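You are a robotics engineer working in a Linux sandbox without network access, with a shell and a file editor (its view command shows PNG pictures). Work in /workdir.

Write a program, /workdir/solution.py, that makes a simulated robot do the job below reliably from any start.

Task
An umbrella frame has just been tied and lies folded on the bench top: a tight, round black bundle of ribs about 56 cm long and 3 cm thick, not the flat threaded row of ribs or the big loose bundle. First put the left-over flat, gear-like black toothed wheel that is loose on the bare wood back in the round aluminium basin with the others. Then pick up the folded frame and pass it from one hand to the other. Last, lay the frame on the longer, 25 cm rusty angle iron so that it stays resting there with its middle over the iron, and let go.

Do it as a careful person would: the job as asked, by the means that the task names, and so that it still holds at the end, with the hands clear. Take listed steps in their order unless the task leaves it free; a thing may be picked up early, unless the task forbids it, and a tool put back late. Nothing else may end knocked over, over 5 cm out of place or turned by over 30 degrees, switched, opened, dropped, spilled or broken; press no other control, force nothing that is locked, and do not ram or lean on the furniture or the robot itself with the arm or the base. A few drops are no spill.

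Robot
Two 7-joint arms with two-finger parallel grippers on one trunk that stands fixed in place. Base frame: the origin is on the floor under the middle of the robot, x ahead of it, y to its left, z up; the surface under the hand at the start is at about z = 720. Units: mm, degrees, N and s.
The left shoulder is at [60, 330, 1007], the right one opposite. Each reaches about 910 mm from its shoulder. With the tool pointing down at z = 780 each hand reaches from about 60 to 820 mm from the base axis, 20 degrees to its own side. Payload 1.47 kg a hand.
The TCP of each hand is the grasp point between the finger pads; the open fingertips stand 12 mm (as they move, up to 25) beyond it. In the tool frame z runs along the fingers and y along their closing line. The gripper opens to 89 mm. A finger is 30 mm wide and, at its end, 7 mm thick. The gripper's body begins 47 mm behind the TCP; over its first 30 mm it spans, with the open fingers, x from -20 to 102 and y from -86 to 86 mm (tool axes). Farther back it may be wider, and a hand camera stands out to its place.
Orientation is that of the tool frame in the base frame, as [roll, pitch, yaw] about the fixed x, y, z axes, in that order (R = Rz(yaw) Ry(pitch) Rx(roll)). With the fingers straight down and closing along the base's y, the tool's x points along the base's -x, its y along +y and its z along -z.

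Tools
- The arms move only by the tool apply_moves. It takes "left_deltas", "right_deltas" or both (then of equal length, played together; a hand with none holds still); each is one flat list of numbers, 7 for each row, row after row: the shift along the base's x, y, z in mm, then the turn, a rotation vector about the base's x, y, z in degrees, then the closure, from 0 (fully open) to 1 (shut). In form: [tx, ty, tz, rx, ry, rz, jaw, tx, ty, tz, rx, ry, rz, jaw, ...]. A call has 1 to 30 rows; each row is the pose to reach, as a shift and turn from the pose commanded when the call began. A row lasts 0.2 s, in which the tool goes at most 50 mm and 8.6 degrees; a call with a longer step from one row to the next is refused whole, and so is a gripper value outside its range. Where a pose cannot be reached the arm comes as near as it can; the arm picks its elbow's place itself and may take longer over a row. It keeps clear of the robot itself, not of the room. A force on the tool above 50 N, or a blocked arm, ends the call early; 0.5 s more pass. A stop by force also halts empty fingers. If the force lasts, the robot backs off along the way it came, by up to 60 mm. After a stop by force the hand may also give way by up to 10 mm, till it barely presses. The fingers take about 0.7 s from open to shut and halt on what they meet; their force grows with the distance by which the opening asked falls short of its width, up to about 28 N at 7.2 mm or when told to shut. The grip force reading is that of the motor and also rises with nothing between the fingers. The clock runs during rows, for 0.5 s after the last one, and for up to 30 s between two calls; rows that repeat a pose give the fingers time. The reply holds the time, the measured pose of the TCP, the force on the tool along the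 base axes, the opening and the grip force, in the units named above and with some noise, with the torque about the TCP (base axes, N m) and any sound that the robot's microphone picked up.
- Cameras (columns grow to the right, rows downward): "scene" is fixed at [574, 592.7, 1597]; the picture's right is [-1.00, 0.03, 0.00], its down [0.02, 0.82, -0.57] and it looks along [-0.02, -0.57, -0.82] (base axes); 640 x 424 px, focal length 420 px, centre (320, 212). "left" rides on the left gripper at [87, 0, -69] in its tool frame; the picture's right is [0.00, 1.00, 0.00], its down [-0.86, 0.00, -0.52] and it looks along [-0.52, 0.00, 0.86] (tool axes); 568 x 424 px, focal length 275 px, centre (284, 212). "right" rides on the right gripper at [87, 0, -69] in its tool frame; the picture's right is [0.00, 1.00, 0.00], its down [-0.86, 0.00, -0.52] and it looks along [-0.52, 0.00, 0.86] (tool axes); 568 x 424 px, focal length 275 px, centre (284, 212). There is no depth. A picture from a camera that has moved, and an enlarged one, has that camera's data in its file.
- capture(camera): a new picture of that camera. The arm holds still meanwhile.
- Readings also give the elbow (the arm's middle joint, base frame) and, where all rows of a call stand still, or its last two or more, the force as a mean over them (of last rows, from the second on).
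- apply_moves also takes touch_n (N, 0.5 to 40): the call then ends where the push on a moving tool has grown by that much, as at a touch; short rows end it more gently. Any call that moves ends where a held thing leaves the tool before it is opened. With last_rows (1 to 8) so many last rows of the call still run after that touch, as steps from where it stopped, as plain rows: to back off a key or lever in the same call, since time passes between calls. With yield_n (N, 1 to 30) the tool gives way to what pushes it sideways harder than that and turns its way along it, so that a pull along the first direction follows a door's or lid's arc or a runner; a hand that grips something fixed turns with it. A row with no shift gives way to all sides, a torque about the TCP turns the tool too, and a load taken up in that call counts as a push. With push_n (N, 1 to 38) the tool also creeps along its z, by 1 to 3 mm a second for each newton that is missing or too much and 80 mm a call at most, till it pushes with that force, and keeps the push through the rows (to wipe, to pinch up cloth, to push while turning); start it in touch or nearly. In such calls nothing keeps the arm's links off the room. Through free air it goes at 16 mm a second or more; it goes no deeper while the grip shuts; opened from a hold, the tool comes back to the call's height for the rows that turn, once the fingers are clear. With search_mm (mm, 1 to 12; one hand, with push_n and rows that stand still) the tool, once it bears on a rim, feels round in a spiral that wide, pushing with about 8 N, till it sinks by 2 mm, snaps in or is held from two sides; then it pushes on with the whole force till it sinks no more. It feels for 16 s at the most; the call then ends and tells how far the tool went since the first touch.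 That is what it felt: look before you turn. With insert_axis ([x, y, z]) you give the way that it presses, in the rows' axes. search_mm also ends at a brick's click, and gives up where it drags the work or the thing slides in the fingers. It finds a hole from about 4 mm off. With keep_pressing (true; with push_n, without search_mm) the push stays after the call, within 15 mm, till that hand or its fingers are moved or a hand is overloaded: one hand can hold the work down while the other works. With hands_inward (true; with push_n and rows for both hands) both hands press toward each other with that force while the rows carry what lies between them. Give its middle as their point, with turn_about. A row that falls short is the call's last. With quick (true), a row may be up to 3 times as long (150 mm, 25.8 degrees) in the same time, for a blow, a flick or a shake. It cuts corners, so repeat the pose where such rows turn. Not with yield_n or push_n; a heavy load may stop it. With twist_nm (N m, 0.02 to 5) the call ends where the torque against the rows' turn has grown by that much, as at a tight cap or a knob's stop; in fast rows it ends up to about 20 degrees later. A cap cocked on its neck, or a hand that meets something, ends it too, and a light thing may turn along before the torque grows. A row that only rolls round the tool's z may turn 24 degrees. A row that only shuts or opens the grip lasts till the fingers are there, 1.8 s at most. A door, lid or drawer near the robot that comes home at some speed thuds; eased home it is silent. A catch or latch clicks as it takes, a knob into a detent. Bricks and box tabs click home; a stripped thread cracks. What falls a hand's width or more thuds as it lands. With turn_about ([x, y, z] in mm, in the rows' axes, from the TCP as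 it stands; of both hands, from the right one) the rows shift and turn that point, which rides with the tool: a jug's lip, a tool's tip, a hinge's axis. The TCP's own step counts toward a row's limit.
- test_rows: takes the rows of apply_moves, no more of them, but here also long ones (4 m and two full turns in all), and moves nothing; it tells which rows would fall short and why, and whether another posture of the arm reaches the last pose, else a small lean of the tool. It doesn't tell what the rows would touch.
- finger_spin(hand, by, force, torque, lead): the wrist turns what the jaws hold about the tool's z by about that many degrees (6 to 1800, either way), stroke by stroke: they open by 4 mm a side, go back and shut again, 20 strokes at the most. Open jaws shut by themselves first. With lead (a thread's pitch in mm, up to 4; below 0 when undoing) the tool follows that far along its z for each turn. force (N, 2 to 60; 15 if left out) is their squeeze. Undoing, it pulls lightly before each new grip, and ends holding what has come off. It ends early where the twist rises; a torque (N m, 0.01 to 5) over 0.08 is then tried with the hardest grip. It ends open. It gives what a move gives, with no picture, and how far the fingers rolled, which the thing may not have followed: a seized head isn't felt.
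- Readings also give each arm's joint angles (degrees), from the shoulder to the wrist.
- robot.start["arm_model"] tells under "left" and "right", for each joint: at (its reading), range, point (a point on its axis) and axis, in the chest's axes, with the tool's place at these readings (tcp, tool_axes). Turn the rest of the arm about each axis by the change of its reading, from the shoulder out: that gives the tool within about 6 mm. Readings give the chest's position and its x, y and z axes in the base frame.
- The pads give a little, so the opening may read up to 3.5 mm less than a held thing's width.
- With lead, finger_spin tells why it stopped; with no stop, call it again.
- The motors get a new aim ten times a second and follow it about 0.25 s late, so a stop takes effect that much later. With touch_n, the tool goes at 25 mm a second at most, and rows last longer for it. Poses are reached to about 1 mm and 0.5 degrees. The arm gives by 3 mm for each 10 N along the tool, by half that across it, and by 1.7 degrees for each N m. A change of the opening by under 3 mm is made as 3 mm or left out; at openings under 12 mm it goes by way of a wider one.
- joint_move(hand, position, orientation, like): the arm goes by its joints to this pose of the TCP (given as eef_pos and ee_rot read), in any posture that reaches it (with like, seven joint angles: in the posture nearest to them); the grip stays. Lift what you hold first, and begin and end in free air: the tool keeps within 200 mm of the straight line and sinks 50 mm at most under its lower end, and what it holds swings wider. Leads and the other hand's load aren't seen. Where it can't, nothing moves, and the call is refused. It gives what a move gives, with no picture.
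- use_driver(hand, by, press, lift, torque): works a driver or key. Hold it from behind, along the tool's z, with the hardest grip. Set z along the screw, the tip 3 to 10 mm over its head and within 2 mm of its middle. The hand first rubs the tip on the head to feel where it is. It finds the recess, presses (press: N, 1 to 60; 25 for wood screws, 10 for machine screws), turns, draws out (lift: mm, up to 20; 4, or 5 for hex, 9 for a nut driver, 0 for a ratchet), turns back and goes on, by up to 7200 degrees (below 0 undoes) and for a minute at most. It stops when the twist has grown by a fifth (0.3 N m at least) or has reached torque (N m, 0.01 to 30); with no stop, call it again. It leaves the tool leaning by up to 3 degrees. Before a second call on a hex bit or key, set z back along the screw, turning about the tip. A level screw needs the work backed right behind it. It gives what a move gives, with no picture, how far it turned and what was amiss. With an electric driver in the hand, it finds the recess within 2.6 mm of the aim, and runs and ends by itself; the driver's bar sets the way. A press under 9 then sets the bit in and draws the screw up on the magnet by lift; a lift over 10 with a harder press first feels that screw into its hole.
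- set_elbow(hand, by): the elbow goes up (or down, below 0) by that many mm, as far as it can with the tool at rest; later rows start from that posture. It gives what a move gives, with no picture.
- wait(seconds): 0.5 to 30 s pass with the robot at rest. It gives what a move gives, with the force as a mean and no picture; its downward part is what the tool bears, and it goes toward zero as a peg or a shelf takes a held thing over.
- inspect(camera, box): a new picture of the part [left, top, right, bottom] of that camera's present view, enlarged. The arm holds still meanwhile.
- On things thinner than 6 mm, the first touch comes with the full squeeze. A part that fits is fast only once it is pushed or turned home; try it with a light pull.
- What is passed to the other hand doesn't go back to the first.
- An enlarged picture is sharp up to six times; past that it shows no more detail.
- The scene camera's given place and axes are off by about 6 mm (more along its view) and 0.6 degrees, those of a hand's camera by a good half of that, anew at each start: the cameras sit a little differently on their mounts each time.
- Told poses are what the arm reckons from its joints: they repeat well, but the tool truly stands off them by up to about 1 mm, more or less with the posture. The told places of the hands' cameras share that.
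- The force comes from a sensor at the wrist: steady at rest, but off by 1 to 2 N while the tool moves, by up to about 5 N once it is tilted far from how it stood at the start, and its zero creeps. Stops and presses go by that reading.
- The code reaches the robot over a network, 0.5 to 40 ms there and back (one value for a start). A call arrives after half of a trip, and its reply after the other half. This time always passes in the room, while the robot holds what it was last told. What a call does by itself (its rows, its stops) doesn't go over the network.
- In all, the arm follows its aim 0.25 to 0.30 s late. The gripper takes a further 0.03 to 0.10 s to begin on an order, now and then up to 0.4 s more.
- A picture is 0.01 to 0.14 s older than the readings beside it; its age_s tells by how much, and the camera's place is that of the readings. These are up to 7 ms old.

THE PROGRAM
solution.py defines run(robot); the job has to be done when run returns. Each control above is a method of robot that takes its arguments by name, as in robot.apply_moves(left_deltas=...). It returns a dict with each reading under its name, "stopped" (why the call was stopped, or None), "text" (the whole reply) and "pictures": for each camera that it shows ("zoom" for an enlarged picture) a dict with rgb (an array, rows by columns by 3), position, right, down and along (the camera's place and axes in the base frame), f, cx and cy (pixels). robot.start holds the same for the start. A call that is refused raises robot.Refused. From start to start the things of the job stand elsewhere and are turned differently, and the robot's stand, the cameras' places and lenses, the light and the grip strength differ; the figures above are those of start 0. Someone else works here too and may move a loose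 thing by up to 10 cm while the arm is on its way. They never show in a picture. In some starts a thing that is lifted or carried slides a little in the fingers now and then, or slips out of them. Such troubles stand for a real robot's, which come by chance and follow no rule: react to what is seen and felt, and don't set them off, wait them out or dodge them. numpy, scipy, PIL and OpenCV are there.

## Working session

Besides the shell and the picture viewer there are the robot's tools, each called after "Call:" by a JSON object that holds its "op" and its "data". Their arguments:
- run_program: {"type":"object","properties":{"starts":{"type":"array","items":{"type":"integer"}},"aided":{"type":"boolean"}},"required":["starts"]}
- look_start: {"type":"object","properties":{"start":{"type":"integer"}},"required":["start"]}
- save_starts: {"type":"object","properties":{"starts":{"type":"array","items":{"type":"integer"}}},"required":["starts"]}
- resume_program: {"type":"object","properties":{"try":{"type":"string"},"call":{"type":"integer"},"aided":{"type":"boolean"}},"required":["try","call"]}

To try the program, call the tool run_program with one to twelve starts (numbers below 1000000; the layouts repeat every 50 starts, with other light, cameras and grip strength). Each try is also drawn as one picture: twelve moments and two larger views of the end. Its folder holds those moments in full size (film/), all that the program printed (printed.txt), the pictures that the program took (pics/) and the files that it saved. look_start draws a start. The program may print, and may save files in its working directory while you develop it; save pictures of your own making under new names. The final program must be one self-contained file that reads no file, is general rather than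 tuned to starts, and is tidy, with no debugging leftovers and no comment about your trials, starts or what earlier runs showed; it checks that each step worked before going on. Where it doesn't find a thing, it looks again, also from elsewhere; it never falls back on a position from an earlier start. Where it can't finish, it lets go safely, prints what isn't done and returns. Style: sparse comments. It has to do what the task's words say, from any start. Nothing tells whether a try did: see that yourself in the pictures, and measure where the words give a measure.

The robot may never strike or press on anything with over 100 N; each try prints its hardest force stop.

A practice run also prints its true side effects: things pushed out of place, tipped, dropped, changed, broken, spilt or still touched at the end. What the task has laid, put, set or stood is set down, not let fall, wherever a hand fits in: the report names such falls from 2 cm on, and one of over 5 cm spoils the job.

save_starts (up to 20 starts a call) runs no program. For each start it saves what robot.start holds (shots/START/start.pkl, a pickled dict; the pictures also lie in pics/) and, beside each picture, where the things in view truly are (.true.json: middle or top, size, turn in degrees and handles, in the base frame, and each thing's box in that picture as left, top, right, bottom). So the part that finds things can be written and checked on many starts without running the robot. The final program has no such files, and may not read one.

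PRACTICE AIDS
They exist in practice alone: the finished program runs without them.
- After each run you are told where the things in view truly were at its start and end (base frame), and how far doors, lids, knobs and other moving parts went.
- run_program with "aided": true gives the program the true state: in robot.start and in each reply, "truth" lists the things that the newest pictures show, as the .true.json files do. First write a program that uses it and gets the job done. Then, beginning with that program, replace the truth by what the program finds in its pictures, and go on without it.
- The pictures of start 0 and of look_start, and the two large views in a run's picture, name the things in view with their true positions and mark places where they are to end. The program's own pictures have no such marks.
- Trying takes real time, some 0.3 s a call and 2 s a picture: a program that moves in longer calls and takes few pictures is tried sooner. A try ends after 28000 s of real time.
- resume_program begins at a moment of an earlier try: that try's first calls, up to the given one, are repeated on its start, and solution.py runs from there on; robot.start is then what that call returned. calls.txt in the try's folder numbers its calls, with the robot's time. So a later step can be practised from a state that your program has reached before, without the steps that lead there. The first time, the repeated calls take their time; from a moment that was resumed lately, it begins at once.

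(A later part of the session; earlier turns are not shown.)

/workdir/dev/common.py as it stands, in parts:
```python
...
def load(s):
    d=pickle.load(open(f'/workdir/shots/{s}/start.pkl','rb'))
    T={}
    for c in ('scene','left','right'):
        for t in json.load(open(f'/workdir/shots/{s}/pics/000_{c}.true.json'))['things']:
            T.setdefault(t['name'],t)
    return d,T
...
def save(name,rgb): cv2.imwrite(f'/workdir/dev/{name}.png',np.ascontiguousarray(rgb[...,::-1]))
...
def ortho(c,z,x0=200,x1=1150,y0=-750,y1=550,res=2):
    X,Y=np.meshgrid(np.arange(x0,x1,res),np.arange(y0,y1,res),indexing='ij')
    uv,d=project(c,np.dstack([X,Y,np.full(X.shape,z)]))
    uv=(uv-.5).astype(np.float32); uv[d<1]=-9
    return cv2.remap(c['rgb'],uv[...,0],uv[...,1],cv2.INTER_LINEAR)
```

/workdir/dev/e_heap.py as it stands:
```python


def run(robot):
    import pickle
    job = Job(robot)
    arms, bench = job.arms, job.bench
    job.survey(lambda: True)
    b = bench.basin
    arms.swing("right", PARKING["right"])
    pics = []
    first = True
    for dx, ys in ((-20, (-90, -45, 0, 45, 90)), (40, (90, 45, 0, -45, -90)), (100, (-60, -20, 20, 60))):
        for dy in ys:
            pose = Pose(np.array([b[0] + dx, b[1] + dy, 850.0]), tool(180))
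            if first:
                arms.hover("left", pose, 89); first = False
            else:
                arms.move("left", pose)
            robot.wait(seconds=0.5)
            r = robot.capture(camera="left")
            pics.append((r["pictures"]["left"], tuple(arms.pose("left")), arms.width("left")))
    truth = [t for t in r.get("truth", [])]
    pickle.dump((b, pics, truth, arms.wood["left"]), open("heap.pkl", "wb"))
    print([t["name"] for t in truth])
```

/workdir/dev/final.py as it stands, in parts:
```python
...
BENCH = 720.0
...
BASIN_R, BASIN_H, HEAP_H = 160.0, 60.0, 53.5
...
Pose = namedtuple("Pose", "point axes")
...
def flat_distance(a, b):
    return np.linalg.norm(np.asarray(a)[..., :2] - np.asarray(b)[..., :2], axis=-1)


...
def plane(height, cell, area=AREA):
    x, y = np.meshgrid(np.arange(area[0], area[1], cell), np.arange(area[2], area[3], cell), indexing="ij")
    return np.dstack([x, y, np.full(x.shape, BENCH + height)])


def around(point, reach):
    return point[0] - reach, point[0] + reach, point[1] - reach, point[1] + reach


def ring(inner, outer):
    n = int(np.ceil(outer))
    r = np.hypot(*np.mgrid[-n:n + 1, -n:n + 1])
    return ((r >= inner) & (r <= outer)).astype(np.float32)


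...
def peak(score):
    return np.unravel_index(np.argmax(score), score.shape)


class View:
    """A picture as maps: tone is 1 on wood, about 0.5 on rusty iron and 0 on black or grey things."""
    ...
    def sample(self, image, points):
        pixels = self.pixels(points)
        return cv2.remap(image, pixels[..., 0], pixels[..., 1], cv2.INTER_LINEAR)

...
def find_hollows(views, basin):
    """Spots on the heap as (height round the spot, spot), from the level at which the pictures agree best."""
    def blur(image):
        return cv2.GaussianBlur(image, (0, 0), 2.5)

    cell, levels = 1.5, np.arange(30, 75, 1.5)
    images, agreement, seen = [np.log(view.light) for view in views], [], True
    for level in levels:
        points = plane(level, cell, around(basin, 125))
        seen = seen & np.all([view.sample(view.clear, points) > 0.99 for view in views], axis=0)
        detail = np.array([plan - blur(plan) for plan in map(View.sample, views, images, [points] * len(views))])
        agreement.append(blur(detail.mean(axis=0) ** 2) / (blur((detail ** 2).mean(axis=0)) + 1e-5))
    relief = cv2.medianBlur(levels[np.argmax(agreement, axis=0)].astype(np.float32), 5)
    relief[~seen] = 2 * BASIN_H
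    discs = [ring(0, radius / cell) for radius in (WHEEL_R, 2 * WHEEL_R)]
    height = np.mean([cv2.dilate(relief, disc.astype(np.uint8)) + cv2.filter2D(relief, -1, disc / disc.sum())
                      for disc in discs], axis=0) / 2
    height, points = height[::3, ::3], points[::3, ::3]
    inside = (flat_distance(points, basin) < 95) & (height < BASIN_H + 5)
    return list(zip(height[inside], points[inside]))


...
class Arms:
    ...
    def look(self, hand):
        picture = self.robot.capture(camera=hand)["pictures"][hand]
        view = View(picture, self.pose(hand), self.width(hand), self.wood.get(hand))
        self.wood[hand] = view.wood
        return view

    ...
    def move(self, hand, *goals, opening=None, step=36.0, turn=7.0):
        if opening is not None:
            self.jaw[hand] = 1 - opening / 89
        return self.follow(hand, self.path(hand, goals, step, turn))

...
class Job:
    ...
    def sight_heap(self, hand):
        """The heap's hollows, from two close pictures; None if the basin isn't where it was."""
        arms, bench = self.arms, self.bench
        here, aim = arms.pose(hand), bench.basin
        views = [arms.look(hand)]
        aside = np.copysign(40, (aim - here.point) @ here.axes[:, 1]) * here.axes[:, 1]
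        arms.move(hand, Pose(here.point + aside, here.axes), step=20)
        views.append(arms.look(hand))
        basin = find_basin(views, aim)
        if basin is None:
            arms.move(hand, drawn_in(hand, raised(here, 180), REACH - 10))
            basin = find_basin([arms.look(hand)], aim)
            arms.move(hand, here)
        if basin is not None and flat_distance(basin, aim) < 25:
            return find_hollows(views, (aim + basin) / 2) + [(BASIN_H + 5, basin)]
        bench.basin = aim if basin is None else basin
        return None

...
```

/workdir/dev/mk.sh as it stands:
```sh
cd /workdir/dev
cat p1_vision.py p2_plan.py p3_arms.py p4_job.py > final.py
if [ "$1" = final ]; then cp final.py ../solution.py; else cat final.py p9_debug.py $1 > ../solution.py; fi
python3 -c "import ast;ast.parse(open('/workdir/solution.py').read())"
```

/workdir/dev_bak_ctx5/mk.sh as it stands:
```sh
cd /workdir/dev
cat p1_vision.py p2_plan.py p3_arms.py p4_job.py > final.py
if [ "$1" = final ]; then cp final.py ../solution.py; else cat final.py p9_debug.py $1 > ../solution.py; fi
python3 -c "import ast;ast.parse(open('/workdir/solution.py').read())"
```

Call:
{"op": "run_program", "data": {"starts": [169,172], "aided": true}}

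```text
start 169: the program crashed; ended at 8 s after 8 calls; force stops 0; side effects: none; picture: runs/032_start169/film.png
truly, at the start (base frame, mm): fallen notch middle [529.0, -46.0, 726.0], turned -138.0 degrees; aluminium basin middle [550.0, 248.0, 750.0], turned -90.0 degrees; folded umbrella frame middle [390.0, -170.0, 733.0], turned -90.0 degrees; angle iron rest middle [313.0, -248.0, 734.0], turned 99.0 degrees; threaded umbrella rib middle [287.0, 172.0, 722.0], turned 95.0 degrees; threaded umbrella rib middle [282.0, 171.0, 722.0], turned 95.0 degrees; threaded umbrella rib middle [277.0, 171.0, 722.0], turned 95.0 degrees; threaded umbrella rib middle [272.0, 171.0, 722.0], turned 95.0 degrees; yellow long-shanked nippers middle [375.0, 326.0, 725.0], turned -107.0 degrees; threaded umbrella rib middle [268.0, 170.0, 722.0], turned 95.0 degrees; threaded umbrella rib middle [263.0, 170.0, 722.0], turned 95.0 degrees; threaded umbrella rib middle [258.0, 169.0, 722.0], turned 95.0 degrees; threaded umbrella rib middle [253.0, 169.0, 722.0], turned 95.0 degrees; handle of the yellow long-shanked nippers middle [345.0, 331.0, 725.0], turned to 15.0 degrees (shut 0.0, open 15.0); stretcher middle [275.0, 315.0, 724.0], turned to -0.0 degrees (shut 0.0, open 165.0); stretcher middle [270.0, 315.0, 724.0], turned to -0.0 degrees (shut 0.0, open 165.0)
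truly, at the end (base frame, mm): fallen notch middle [529.0, -46.0, 726.0], turned -138.0 degrees; aluminium basin middle [550.0, 248.0, 750.0], turned -90.0 degrees; folded umbrella frame middle [390.0, -170.0, 733.0], turned -90.0 degrees; angle iron rest middle [313.0, -248.0, 734.0], turned 99.0 degrees; yellow long-shanked nippers middle [375.0, 326.0, 725.0], turned -107.0 degrees; microfibre cloth middle [882.0, -282.0, 723.0], its own corners [[783.0, -179.0, 725.0], [778.0, -376.0, 723.0], [976.0, -382.0, 723.0], [981.0, -185.0, 724.0]], 100% lying open; handle of the yellow long-shanked nippers middle [345.0, 331.0, 725.0], turned to 15.0 degrees (shut 0.0, open 15.0); threaded umbrella rib middle [287.0, 172.0, 722.0], turned 95.0 degrees
truly, parts that move: handle of the yellow long-shanked nippers turns from 0 (shut) to 15 (open) degrees: 15 at the start, 15 to 15 on the way, 15 at the end; stretcher turns from 0 (shut) to 165 (open) degrees: -0 at the start, -0 to -0 on the way, -0 at the end; stretcher turns from 0 (shut) to 165 (open) degrees: -0 at the start, -0 to -0 on the way, -0 at the end
Traceback (most recent call last):
  File "solution.py", line 1378, in run
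    job.survey(lambda: True)
    ~~~~~~~~~~^^^^^^^^^^^^^^
  File "solution.py", line 1328, in g
    _p('#%d t%.0f'%(_S.n,_S.clock),name,_fmt([x for x in a if not isinstance(x,list)]),'->',_fmt(r),extra(self,*a) if extra else '')
                    ^^
NameError: name '_S' is not defined. Did you mean: '_T'?

start 172: the program crashed; ended at 8 s after 8 calls; force stops 0; side effects: none; picture: runs/032_start172/film.png
truly, at the start (base frame, mm): fallen notch middle [519.0, -40.0, 726.0], turned 119.0 degrees; aluminium basin middle [550.0, 298.0, 750.0], turned -90.0 degrees; folded umbrella frame middle [390.0, -120.0, 733.0], turned -90.0 degrees; angle iron rest middle [702.0, -68.0, 734.0], turned -72.0 degrees; yellow long-shanked nippers middle [375.0, 376.0, 725.0], turned -107.0 degrees; threaded umbrella rib middle [287.0, 222.0, 722.0], turned 95.0 degrees; threaded umbrella rib middle [282.0, 222.0, 722.0], turned 95.0 degrees; threaded umbrella rib middle [277.0, 221.0, 722.0], turned 95.0 degrees; threaded umbrella rib middle [272.0, 221.0, 722.0], turned 95.0 degrees; threaded umbrella rib middle [267.0, 220.0, 722.0], turned 95.0 degrees; threaded umbrella rib middle [263.0, 220.0, 722.0], turned 95.0 degrees; handle of the yellow long-shanked nippers middle [344.0, 381.0, 725.0], turned to 15.0 degrees (shut 0.0, open 15.0); threaded umbrella rib middle [258.0, 219.0, 722.0], turned 95.0 degrees; threaded umbrella rib middle [253.0, 219.0, 722.0], turned 95.0 degrees; stretcher middle [275.0, 366.0, 724.0], turned to -0.0 degrees (shut 0.0, open 165.0); stretcher middle [270.0, 365.0, 724.0], turned to -0.0 degrees (shut 0.0, open 165.0)
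truly, at the end (base frame, mm): fallen notch middle [519.0, -40.0, 726.0], turned 119.0 degrees; aluminium basin middle [550.0, 298.0, 750.0], turned -90.0 degrees; folded umbrella frame middle [390.0, -120.0, 733.0], turned -90.0 degrees; angle iron rest middle [702.0, -68.0, 734.0], turned -72.0 degrees; microfibre cloth middle [882.0, -232.0, 723.0], its own corners [[783.0, -128.0, 725.0], [778.0, -325.0, 723.0], [976.0, -332.0, 723.0], [982.0, -135.0, 724.0]], 100% lying open; yellow long-shanked nippers middle [375.0, 376.0, 725.0], turned -107.0 degrees
truly, parts that move: handle of the yellow long-shanked nippers turns from 0 (shut) to 15 (open) degrees: 15 at the start, 15 to 15 on the way, 15 at the end; stretcher turns from 0 (shut) to 165 (open) degrees: -0 at the start, -0 to -0 on the way, -0 at the end; stretcher turns from 0 (shut) to 165 (open) degrees: -0 at the start, -0 to -0 on the way, -0 at the end
Traceback (most recent call last):
  File "solution.py", line 1378, in run
    job.survey(lambda: True)
    ~~~~~~~~~~^^^^^^^^^^^^^^
  File "solution.py", line 1328, in g
    _p('#%d t%.0f'%(_S.n,_S.clock),name,_fmt([x for x in a if not isinstance(x,list)]),'->',_fmt(r),extra(self,*a) if extra else '')
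                    ^^
NameError: name '_S' is not defined. Did you mean: '_T'?
```

```bash
cd /workdir/dev && sed -i 's/^    import pickle$/    import pickle\n    global _S\n    _S = robot = _Spy(robot)/' e_heap.py && sh mk.sh e_heap.py
```

```text
(no output)
```

Call:
{"op": "run_program", "data": {"starts": [169,172], "aided": true}}

```text
start 169: the program ran to its end; ended at 48 s after 51 calls; force stops 0; side effects: none; picture: runs/033_start169/film.png
truly, at the start (base frame, mm): fallen notch middle [529.0, -46.0, 726.0], turned -138.0 degrees; aluminium basin middle [550.0, 248.0, 750.0], turned -90.0 degrees; folded umbrella frame middle [390.0, -170.0, 733.0], turned -90.0 degrees; angle iron rest middle [313.0, -248.0, 734.0], turned 99.0 degrees; threaded umbrella rib middle [287.0, 172.0, 722.0], turned 95.0 degrees; threaded umbrella rib middle [282.0, 171.0, 722.0], turned 95.0 degrees; threaded umbrella rib middle [277.0, 171.0, 722.0], turned 95.0 degrees; threaded umbrella rib middle [272.0, 171.0, 722.0], turned 95.0 degrees; yellow long-shanked nippers middle [375.0, 326.0, 725.0], turned -107.0 degrees; threaded umbrella rib middle [268.0, 170.0, 722.0], turned 95.0 degrees; threaded umbrella rib middle [263.0, 170.0, 722.0], turned 95.0 degrees; threaded umbrella rib middle [258.0, 169.0, 722.0], turned 95.0 degrees; threaded umbrella rib middle [253.0, 169.0, 722.0], turned 95.0 degrees; handle of the yellow long-shanked nippers middle [345.0, 331.0, 725.0], turned to 15.0 degrees (shut 0.0, open 15.0); stretcher middle [275.0, 315.0, 724.0], turned to -0.0 degrees (shut 0.0, open 165.0); stretcher middle [270.0, 315.0, 724.0], turned to -0.0 degrees (shut 0.0, open 165.0)
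truly, at the end (base frame, mm): aluminium basin middle [550.0, 248.0, 750.0], turned -90.0 degrees; folded umbrella frame middle [390.0, -170.0, 733.0], turned -90.0 degrees; angle iron rest middle [313.0, -248.0, 734.0], turned 99.0 degrees; notch in the heap middle [690.0, 454.0, 726.0], turned -22.0 degrees; grey-green phone middle [705.0, 485.0, 738.0], turned -79.0 degrees; yellow long-shanked nippers middle [375.0, 326.0, 725.0], turned -107.0 degrees; handle of the yellow long-shanked nippers middle [345.0, 331.0, 725.0], turned to 15.0 degrees (shut 0.0, open 15.0); clear rivet box middle [374.0, 464.0, 732.0], turned -98.0 degrees; stretcher middle [275.0, 315.0, 724.0], turned to -0.0 degrees (shut 0.0, open 165.0); stretcher middle [270.0, 315.0, 724.0], turned to -0.0 degrees (shut 0.0, open 165.0); stretcher middle [265.0, 315.0, 724.0], turned to -0.0 degrees (shut 0.0, open 165.0); threaded umbrella rib middle [287.0, 172.0, 722.0], turned 95.0 degrees; stretcher middle [260.0, 314.0, 724.0], turned to -0.0 degrees (shut 0.0, open 165.0); threaded umbrella rib middle [282.0, 171.0, 722.0], turned 95.0 degrees; stretcher middle [255.0, 314.0, 724.0], turned to -0.0 degrees (shut 0.0, open 165.0); threaded umbrella rib middle [277.0, 171.0, 722.0], turned 95.0 degrees
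truly, parts that move: handle of the yellow long-shanked nippers turns from 0 (shut) to 15 (open) degrees: 15 at the start, 15 to 15 on the way, 15 at the end; stretcher turns from 0 (shut) to 165 (open) degrees: -0 at the start, -0 to -0 on the way, -0 at the end; stretcher turns from 0 (shut) to 165 (open) degrees: -0 at the start, -0 to -0 on the way, -0 at the end; stretcher turns from 0 (shut) to 165 (open) degrees: -0 at the start, -0 to -0 on the way, -0 at the end; stretcher turns from 0 (shut) to 165 (open) degrees: -0 at the start, -0 to -0 on the way, -0 at the end; stretcher turns from 0 (shut) to 165 (open) degrees: -0 at the start, -0 to -0 on the way, -0 at the end; stretcher turns from 0 (shut) to 165 (open) degrees: -0 at the start, -0 to -0 on the way, -0 at the end; stretcher turns from 0 (shut) to 165 (open) degrees: -0 at the start, -0 to -0 on the way, -0 at the end
['fallen notch', 'aluminium basin', 'folded umbrella frame', 'angle iron rest', 'notch in the heap', 'grey-green phone', 'yellow long-shanked nippers', 'handle of the yellow long-shanked nippers', 'clear rivet box', 'stretcher', 'stretcher', 'stretcher', 'threaded umbrella rib', 'stretcher', 'threaded umbrella rib', 'stretcher']

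start 172: the program ran to its end; ended at 47 s after 51 calls; force stops 0; side effects: none; picture: runs/033_start172/film.png
truly, at the start (base frame, mm): fallen notch middle [519.0, -40.0, 726.0], turned 119.0 degrees; aluminium basin middle [550.0, 298.0, 750.0], turned -90.0 degrees; folded umbrella frame middle [390.0, -120.0, 733.0], turned -90.0 degrees; angle iron rest middle [702.0, -68.0, 734.0], turned -72.0 degrees; yellow long-shanked nippers middle [375.0, 376.0, 725.0], turned -107.0 degrees; threaded umbrella rib middle [287.0, 222.0, 722.0], turned 95.0 degrees; threaded umbrella rib middle [282.0, 222.0, 722.0], turned 95.0 degrees; threaded umbrella rib middle [277.0, 221.0, 722.0], turned 95.0 degrees; threaded umbrella rib middle [272.0, 221.0, 722.0], turned 95.0 degrees; threaded umbrella rib middle [267.0, 220.0, 722.0], turned 95.0 degrees; threaded umbrella rib middle [263.0, 220.0, 722.0], turned 95.0 degrees; handle of the yellow long-shanked nippers middle [344.0, 381.0, 725.0], turned to 15.0 degrees (shut 0.0, open 15.0); threaded umbrella rib middle [258.0, 219.0, 722.0], turned 95.0 degrees; threaded umbrella rib middle [253.0, 219.0, 722.0], turned 95.0 degrees; stretcher middle [275.0, 366.0, 724.0], turned to -0.0 degrees (shut 0.0, open 165.0); stretcher middle [270.0, 365.0, 724.0], turned to -0.0 degrees (shut 0.0, open 165.0)
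truly, at the end (base frame, mm): fallen notch middle [519.0, -40.0, 726.0], turned 119.0 degrees; aluminium basin middle [550.0, 298.0, 750.0], turned -90.0 degrees; folded umbrella frame middle [390.0, -120.0, 733.0], turned -90.0 degrees; angle iron rest middle [702.0, -68.0, 734.0], turned -72.0 degrees; notch in the heap middle [690.0, 504.0, 726.0], turned -22.0 degrees; grey-green phone middle [704.0, 535.0, 738.0], turned -79.0 degrees; notch in the heap middle [630.0, 548.0, 726.0], turned -90.0 degrees; yellow long-shanked nippers middle [375.0, 376.0, 725.0], turned -107.0 degrees; handle of the yellow long-shanked nippers middle [344.0, 381.0, 725.0], turned to 15.0 degrees (shut 0.0, open 15.0); clear rivet box middle [374.0, 514.0, 732.0], turned -98.0 degrees; stretcher middle [275.0, 366.0, 724.0], turned to -0.0 degrees (shut 0.0, open 165.0); stretcher middle [270.0, 365.0, 724.0], turned to -0.0 degrees (shut 0.0, open 165.0); stretcher middle [265.0, 365.0, 724.0], turned to -0.0 degrees (shut 0.0, open 165.0); threaded umbrella rib middle [287.0, 222.0, 722.0], turned 95.0 degrees; stretcher middle [260.0, 364.0, 724.0], turned to -0.0 degrees (shut 0.0, open 165.0); threaded umbrella rib middle [282.0, 222.0, 722.0], turned 95.0 degrees
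truly, parts that move: handle of the yellow long-shanked nippers turns from 0 (shut) to 15 (open) degrees: 15 at the start, 15 to 15 on the way, 15 at the end; stretcher turns from 0 (shut) to 165 (open) degrees: -0 at the start, -0 to -0 on the way, -0 at the end; stretcher turns from 0 (shut) to 165 (open) degrees: -0 at the start, -0 to -0 on the way, -0 at the end; stretcher turns from 0 (shut) to 165 (open) degrees: -0 at the start, -0 to -0 on the way, -0 at the end; stretcher turns from 0 (shut) to 165 (open) degrees: -0 at the start, -0 to -0 on the way, -0 at the end; stretcher turns from 0 (shut) to 165 (open) degrees: -0 at the start, -0 to -0 on the way, -0 at the end; stretcher turns from 0 (shut) to 165 (open) degrees: -0 at the start, -0 to -0 on the way, -0 at the end; stretcher turns from 0 (shut) to 165 (open) degrees: -0 at the start, -0 to -0 on the way, -0 at the end
['fallen notch', 'aluminium basin', 'folded umbrella frame', 'angle iron rest', 'notch in the heap', 'grey-green phone', 'notch in the heap', 'yellow long-shanked nippers', 'handle of the yellow long-shanked nippers', 'clear rivet box', 'stretcher', 'stretcher', 'stretcher', 'threaded umbrella rib', 'stretcher', 'threaded umbrella rib']
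```

```bash
cd /workdir/dev && cat > theap.py <<'EOF'
import pickle,sys,numpy as np,cv2
exec(open('final.py').read())
import matplotlib; matplotlib.use('Agg')
EOF
python3 -c "import matplotlib" 2>&1; cat > theap.py <<'EOF'
import pickle,sys,numpy as np,cv2
exec(open('final.py').read())
from PIL import Image
out=[]
for s in (169,172):
    b,pics,truth,wood=pickle.load(open(f'../runs/033_start{s}/heap.pkl','rb'))
    tb=np.array([t for t in truth if t['name']=='aluminium basin'][0]['centre'])
    views=[View(p,Pose(*ps),w,wood) for p,ps,w in pics]
    cell=0.7; levels=np.arange(15,80,1.0)
    ims=[np.log(v.light) for v in views]
    blur=lambda m,s=3:cv2.GaussianBlur(m,(0,0),s)
    sc=[];ortho=[]
    for l in levels:
        pts=plane(l,cell,around(tb,165))
        W=np.array([(v.sample(v.clear,pts)>0.99)*(flat_distance(pts,v.position)<0.85*(v.position[2]-BENCH-55)) for v in views]).astype(np.float32)
        P=np.array([v.sample(im,pts) for v,im in zip(views,ims)])
        D=np.array([p-blur(p,4) for p in P])
        D=D/np.sqrt(np.array([blur(d*d,3) for d in D])+2e-3)
        n=W.sum(0)
        S=(D*W).sum(0); Q=(D*D*W).sum(0)
        sc.append(blur((S*S-Q)/np.maximum(n*(n-1),1),2.5))
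        ortho.append((np.exp(P)*W).sum(0)/np.maximum(n,1))
    sc=np.array(sc); k=sc.argmax(0); rel=levels[k]
    o=np.take_along_axis(np.array(ortho),k[None],0)[0]
    np.savez(f'heap{s}.npz',rel=rel,o=o,sc=sc.max(0))
    c=cv2.applyColorMap(np.clip((rel-25)/50*255,0,255).astype(np.uint8),cv2.COLORMAP_TURBO)[...,::-1]
    g=np.dstack([np.clip(o**0.6*300,0,255).astype(np.uint8)]*3)
    out.append(np.hstack([g,c]))
    r=flat_distance(pts,tb)
    print(s,[(a,np.percentile(rel[(r>=a)&(r<a+20)],[5,25,50,75,95]).tolist()) for a in range(0,140,20)])
im=np.vstack(out)
bar=cv2.applyColorMap(np.linspace(0,255,im.shape[0]).astype(np.uint8)[:,None].repeat(20,1),cv2.COLORMAP_TURBO)[...,::-1]
Image.fromarray(np.hstack([im,bar])).resize((1250,1225)).save('heap.png')
EOF
time python3 theap.py
```

```text
Traceback (most recent call last):
  File "<string>", line 1, in <module>
    import matplotlib
ModuleNotFoundError: No module named 'matplotlib'
169 [(0, [42.0, 46.0, 51.0, 53.0, 56.0]), (20, [43.0, 47.0, 51.0, 53.0, 58.0]), (40, [43.0, 48.0, 51.0, 54.0, 59.0]), (60, [42.0, 47.0, 51.0, 54.0, 59.0]), (80, [41.0, 48.0, 52.0, 55.0, 58.0]), (100, [40.0, 48.0, 52.0, 56.0, 59.0]), (120, [15.0, 44.0, 53.0, 56.0, 62.0])]
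172 [(0, [45.0, 49.0, 52.0, 54.0, 55.0]), (20, [44.0, 48.0, 52.0, 54.0, 60.0]), (40, [44.0, 49.0, 52.0, 55.0, 60.0]), (60, [44.0, 49.0, 53.0, 56.0, 60.0]), (80, [41.0, 49.0, 53.0, 56.0, 60.0]), (100, [41.0, 49.0, 54.0, 57.0, 60.0]), (120, [18.700000000000045, 50.0, 54.0, 58.0, 65.0])]
real	0m45.095s
user	0m44.986s
sys	0m1.738s
```

View /workdir/dev/heap.png

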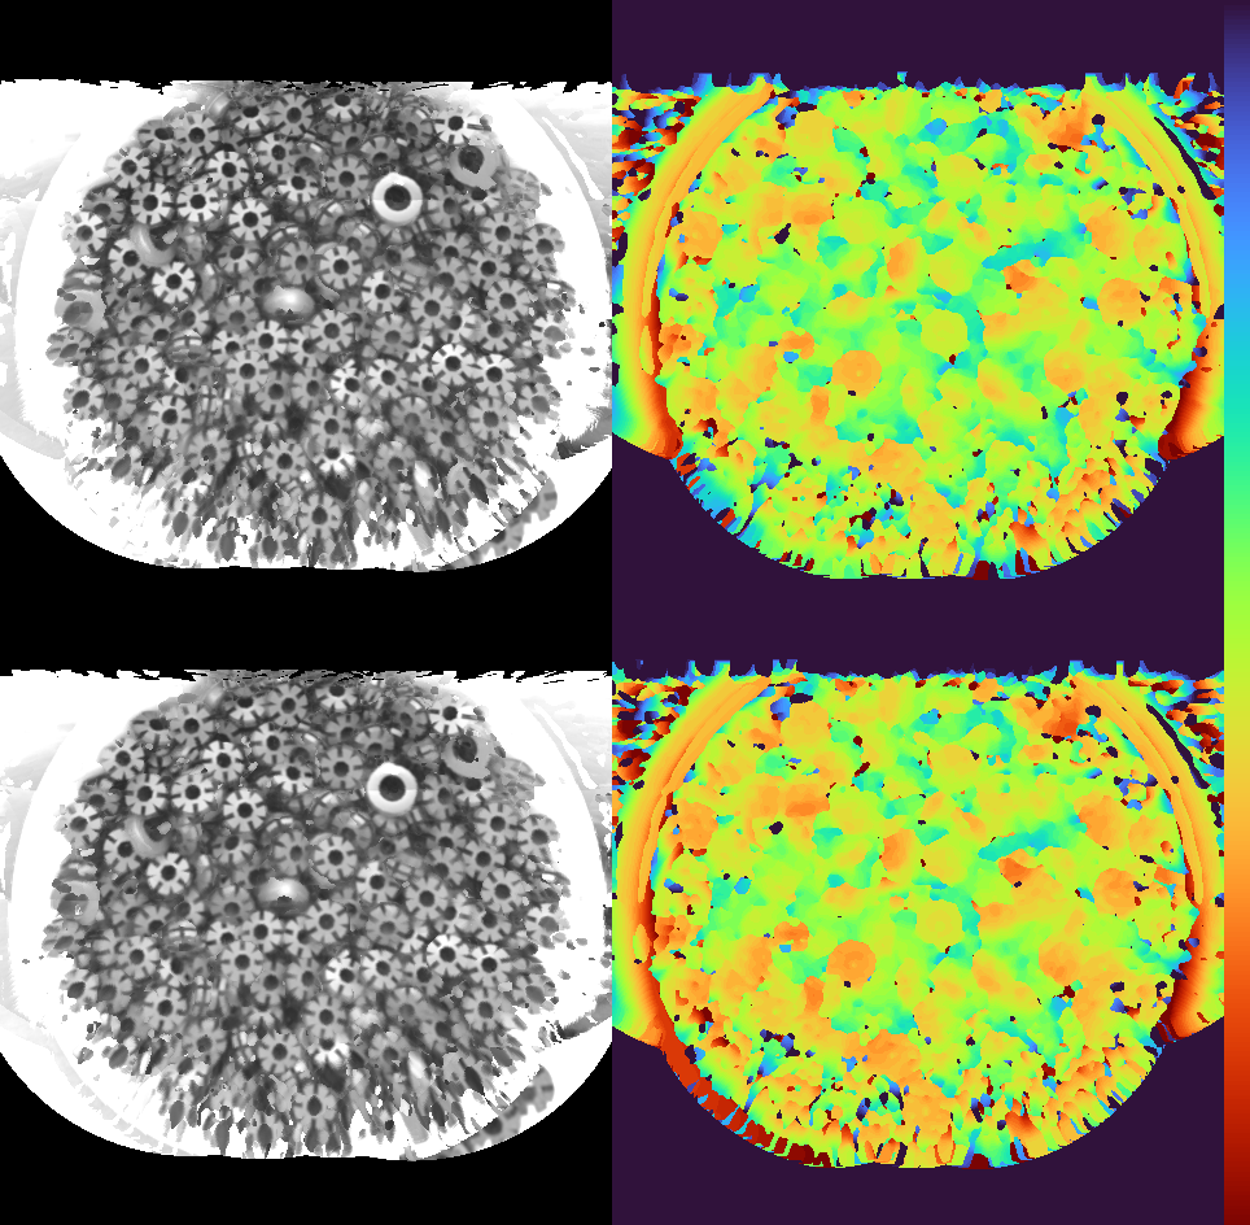

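```bash
cd /workdir/dev && cat > theap2.py <<'EOF'
import numpy as np,cv2
from scipy import ndimage as ni
from PIL import Image
exec(open('final.py').read())
out=[]
for s in (169,172):
    z=np.load(f'heap{s}.npz'); rel=cv2.medianBlur(z['rel'].astype(np.float32),5)
    rel=cv2.resize(rel,None,fx=0.5,fy=0.5,interpolation=cv2.INTER_NEAREST); cell=1.4
    g=np.arange(rel.shape[0])*cell-165; X,Y=np.meshgrid(g,g,indexing='ij'); r=np.hypot(X,Y)
    row=[]
    for rad in (12,17):
        h=ni.percentile_filter(rel,92,footprint=ring(0,rad/cell)>0)
        h=cv2.GaussianBlur(h,(0,0),1.5)
        ok=(r<120)&(X>-105)&(X<75)
        print(s,rad,np.percentile(h[ok],[0,5,25,50,75,95]).round(1))
        hh=np.where(ok,h,99)
        for _ in range(6):
            at=peak(-hh); print('   (%.0f,%.0f) %.1f'%(X[at],Y[at],hh[at]),end=''); hh[np.hypot(X-X[at],Y-Y[at])<25]=99
        print()
        row.append(cv2.applyColorMap(np.clip((h-47)/15*255,0,255).astype(np.uint8),cv2.COLORMAP_TURBO)[...,::-1]*ok[...,None])
    out.append(np.hstack(row))
Image.fromarray(np.vstack(out).astype(np.uint8)).resize((800,800)).save('heap2.png')
EOF
python3 theap2.py
```

```text
169 12 [49.1 52.4 54.  55.9 58.  60. ]
   (2,-96) 49.1   (73,70) 49.7   (60,-21) 50.1   (30,56) 50.8   (-35,65) 51.2   (-71,-3) 51.2
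169 17 [51.2 53.1 54.8 56.3 58.5 60. ]
   (6,-94) 51.2   (-60,-8) 52.0   (-7,-70) 52.0   (72,72) 52.1   (-101,14) 52.2   (-91,39) 52.4
172 12 [50.2 53.7 55.3 57.  59.2 61.5]
   (-11,-99) 50.2   (60,69) 51.1   (17,53) 52.0   (48,-22) 52.1   (-49,76) 52.6   (-21,32) 52.6
172 17 [52.4 54.4 56.  57.9 59.9 61. ]
   (-7,-95) 52.4   (-18,-71) 53.0   (59,69) 53.2   (-102,38) 53.6   (-71,-11) 53.8   (14,-5) 54.0
```

View /workdir/dev/heap2.png

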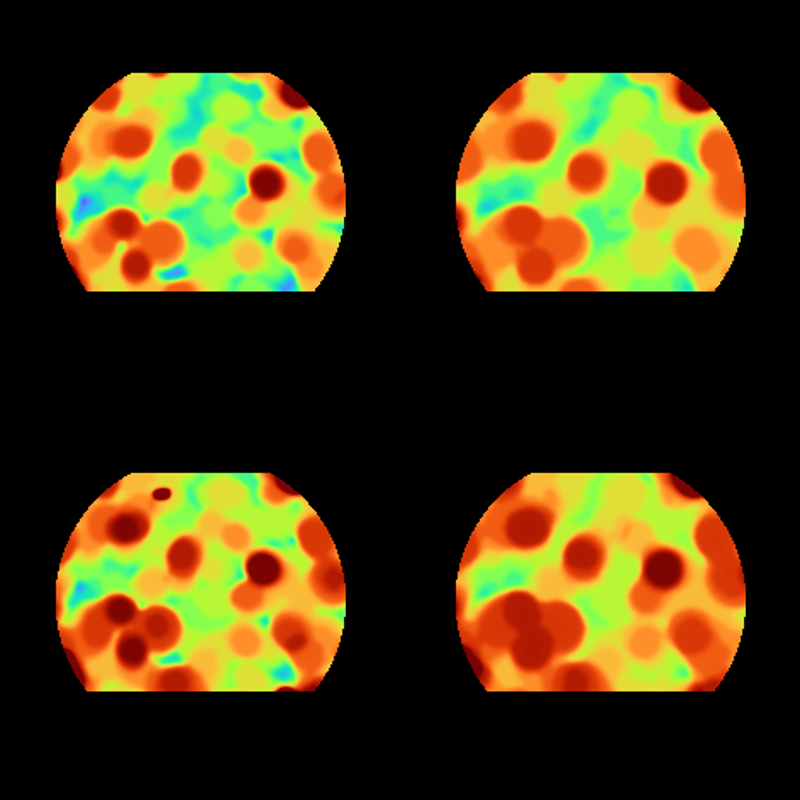

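```bash
cd /workdir/dev && python3 - <<'EOF'
def sub(fn, old, new):
    s=open(fn).read()
    assert s.count(old)==1,(fn,old,s.count(old))
    open(fn,'w').write(s.replace(old,new))
sub('p4_job.py','''        """The heap's hollows, from two close pictures; None if the basin isn't where it was."""''','''        """The heap's hollows, from close pictures; None if the basin isn't where it was."""''')
sub('p4_job.py','''        aside = np.copysign(40, (aim - here.point) @ here.axes[:, 1]) * here.axes[:, 1]
        arms.move(hand, Pose(here.point + aside, here.axes), step=20)
        views.append(arms.look(hand))
''','''        for aside in (40, -40):
            arms.move(hand, Pose(here.point + aside * here.axes[:, 1], here.axes), step=20)
            views.append(arms.look(hand))
''')
sub('p4_job.py','''            return find_hollows(views, (aim + basin) / 2) + [(BASIN_H + 5, basin)]
''','''            middle = (aim + basin) / 2
            return find_hollows(views[:2], middle) + find_hollows(views[::2], middle) + [(BASIN_H, middle)]
''')
sub('p1_vision.py','''    relief[~seen] = 2 * BASIN_H
''','''    if not seen.any():
        return []
    relief += HEAP_H - np.median(relief[seen])
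    relief[~seen] = 2 * BASIN_H
''')
sub('p1_vision.py','''points = plane(level, cell, around(basin, 125))''','''points = plane(level, cell, around(basin, 130))''')
sub('p1_vision.py','''(flat_distance(points, basin) < 95) & (height < BASIN_H + 5)''','''(flat_distance(points, basin) < 100) & (height < BASIN_H)''')
EOF
sh mk.sh
cat > theap3.py <<'EOF'
import pickle,numpy as np,cv2,glob,json
exec(open('final.py').read())
for s in (169,172):
    b,pics,truth,wood=pickle.load(open(f'../runs/033_start{s}/heap.pkl','rb'))
    tb=np.array([t for t in truth if t['name']=='aluminium basin'][0]['centre'])
    views=[View(p,Pose(*ps),w,wood) for p,ps,w in pics]
    for i,j in ((2,1),(2,3),(7,6),(7,8)):
        h=find_hollows([views[i],views[j]],tb); m=min(h,key=lambda x:x[0])
        print(s,i,j,len(h),round(m[0],1),m[1]-tb,np.median([x[0] for x in h]))
EOF
python3 theap3.py
```

```text
169 2 1 672 51.7 [-71.5  -4.   43.5] 55.529728
169 2 3 712 52.1 [-89.5  14.   43.5] 55.22146
169 7 6 635 53.1 [32.   9.5 43.5] 55.688854
169 7 8 623 52.4 [32.   9.5 43.5] 55.7506
172 2 1 621 51.5 [-80.5 -13.   43.5] 55.10414
172 2 3 652 51.6 [-58.   63.5  43.5] 54.80385
172 7 6 654 52.0 [18.5 18.5 43.5] 55.03175
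172 7 8 651 52.1 [18.5  9.5 43.5] 55.36005
```

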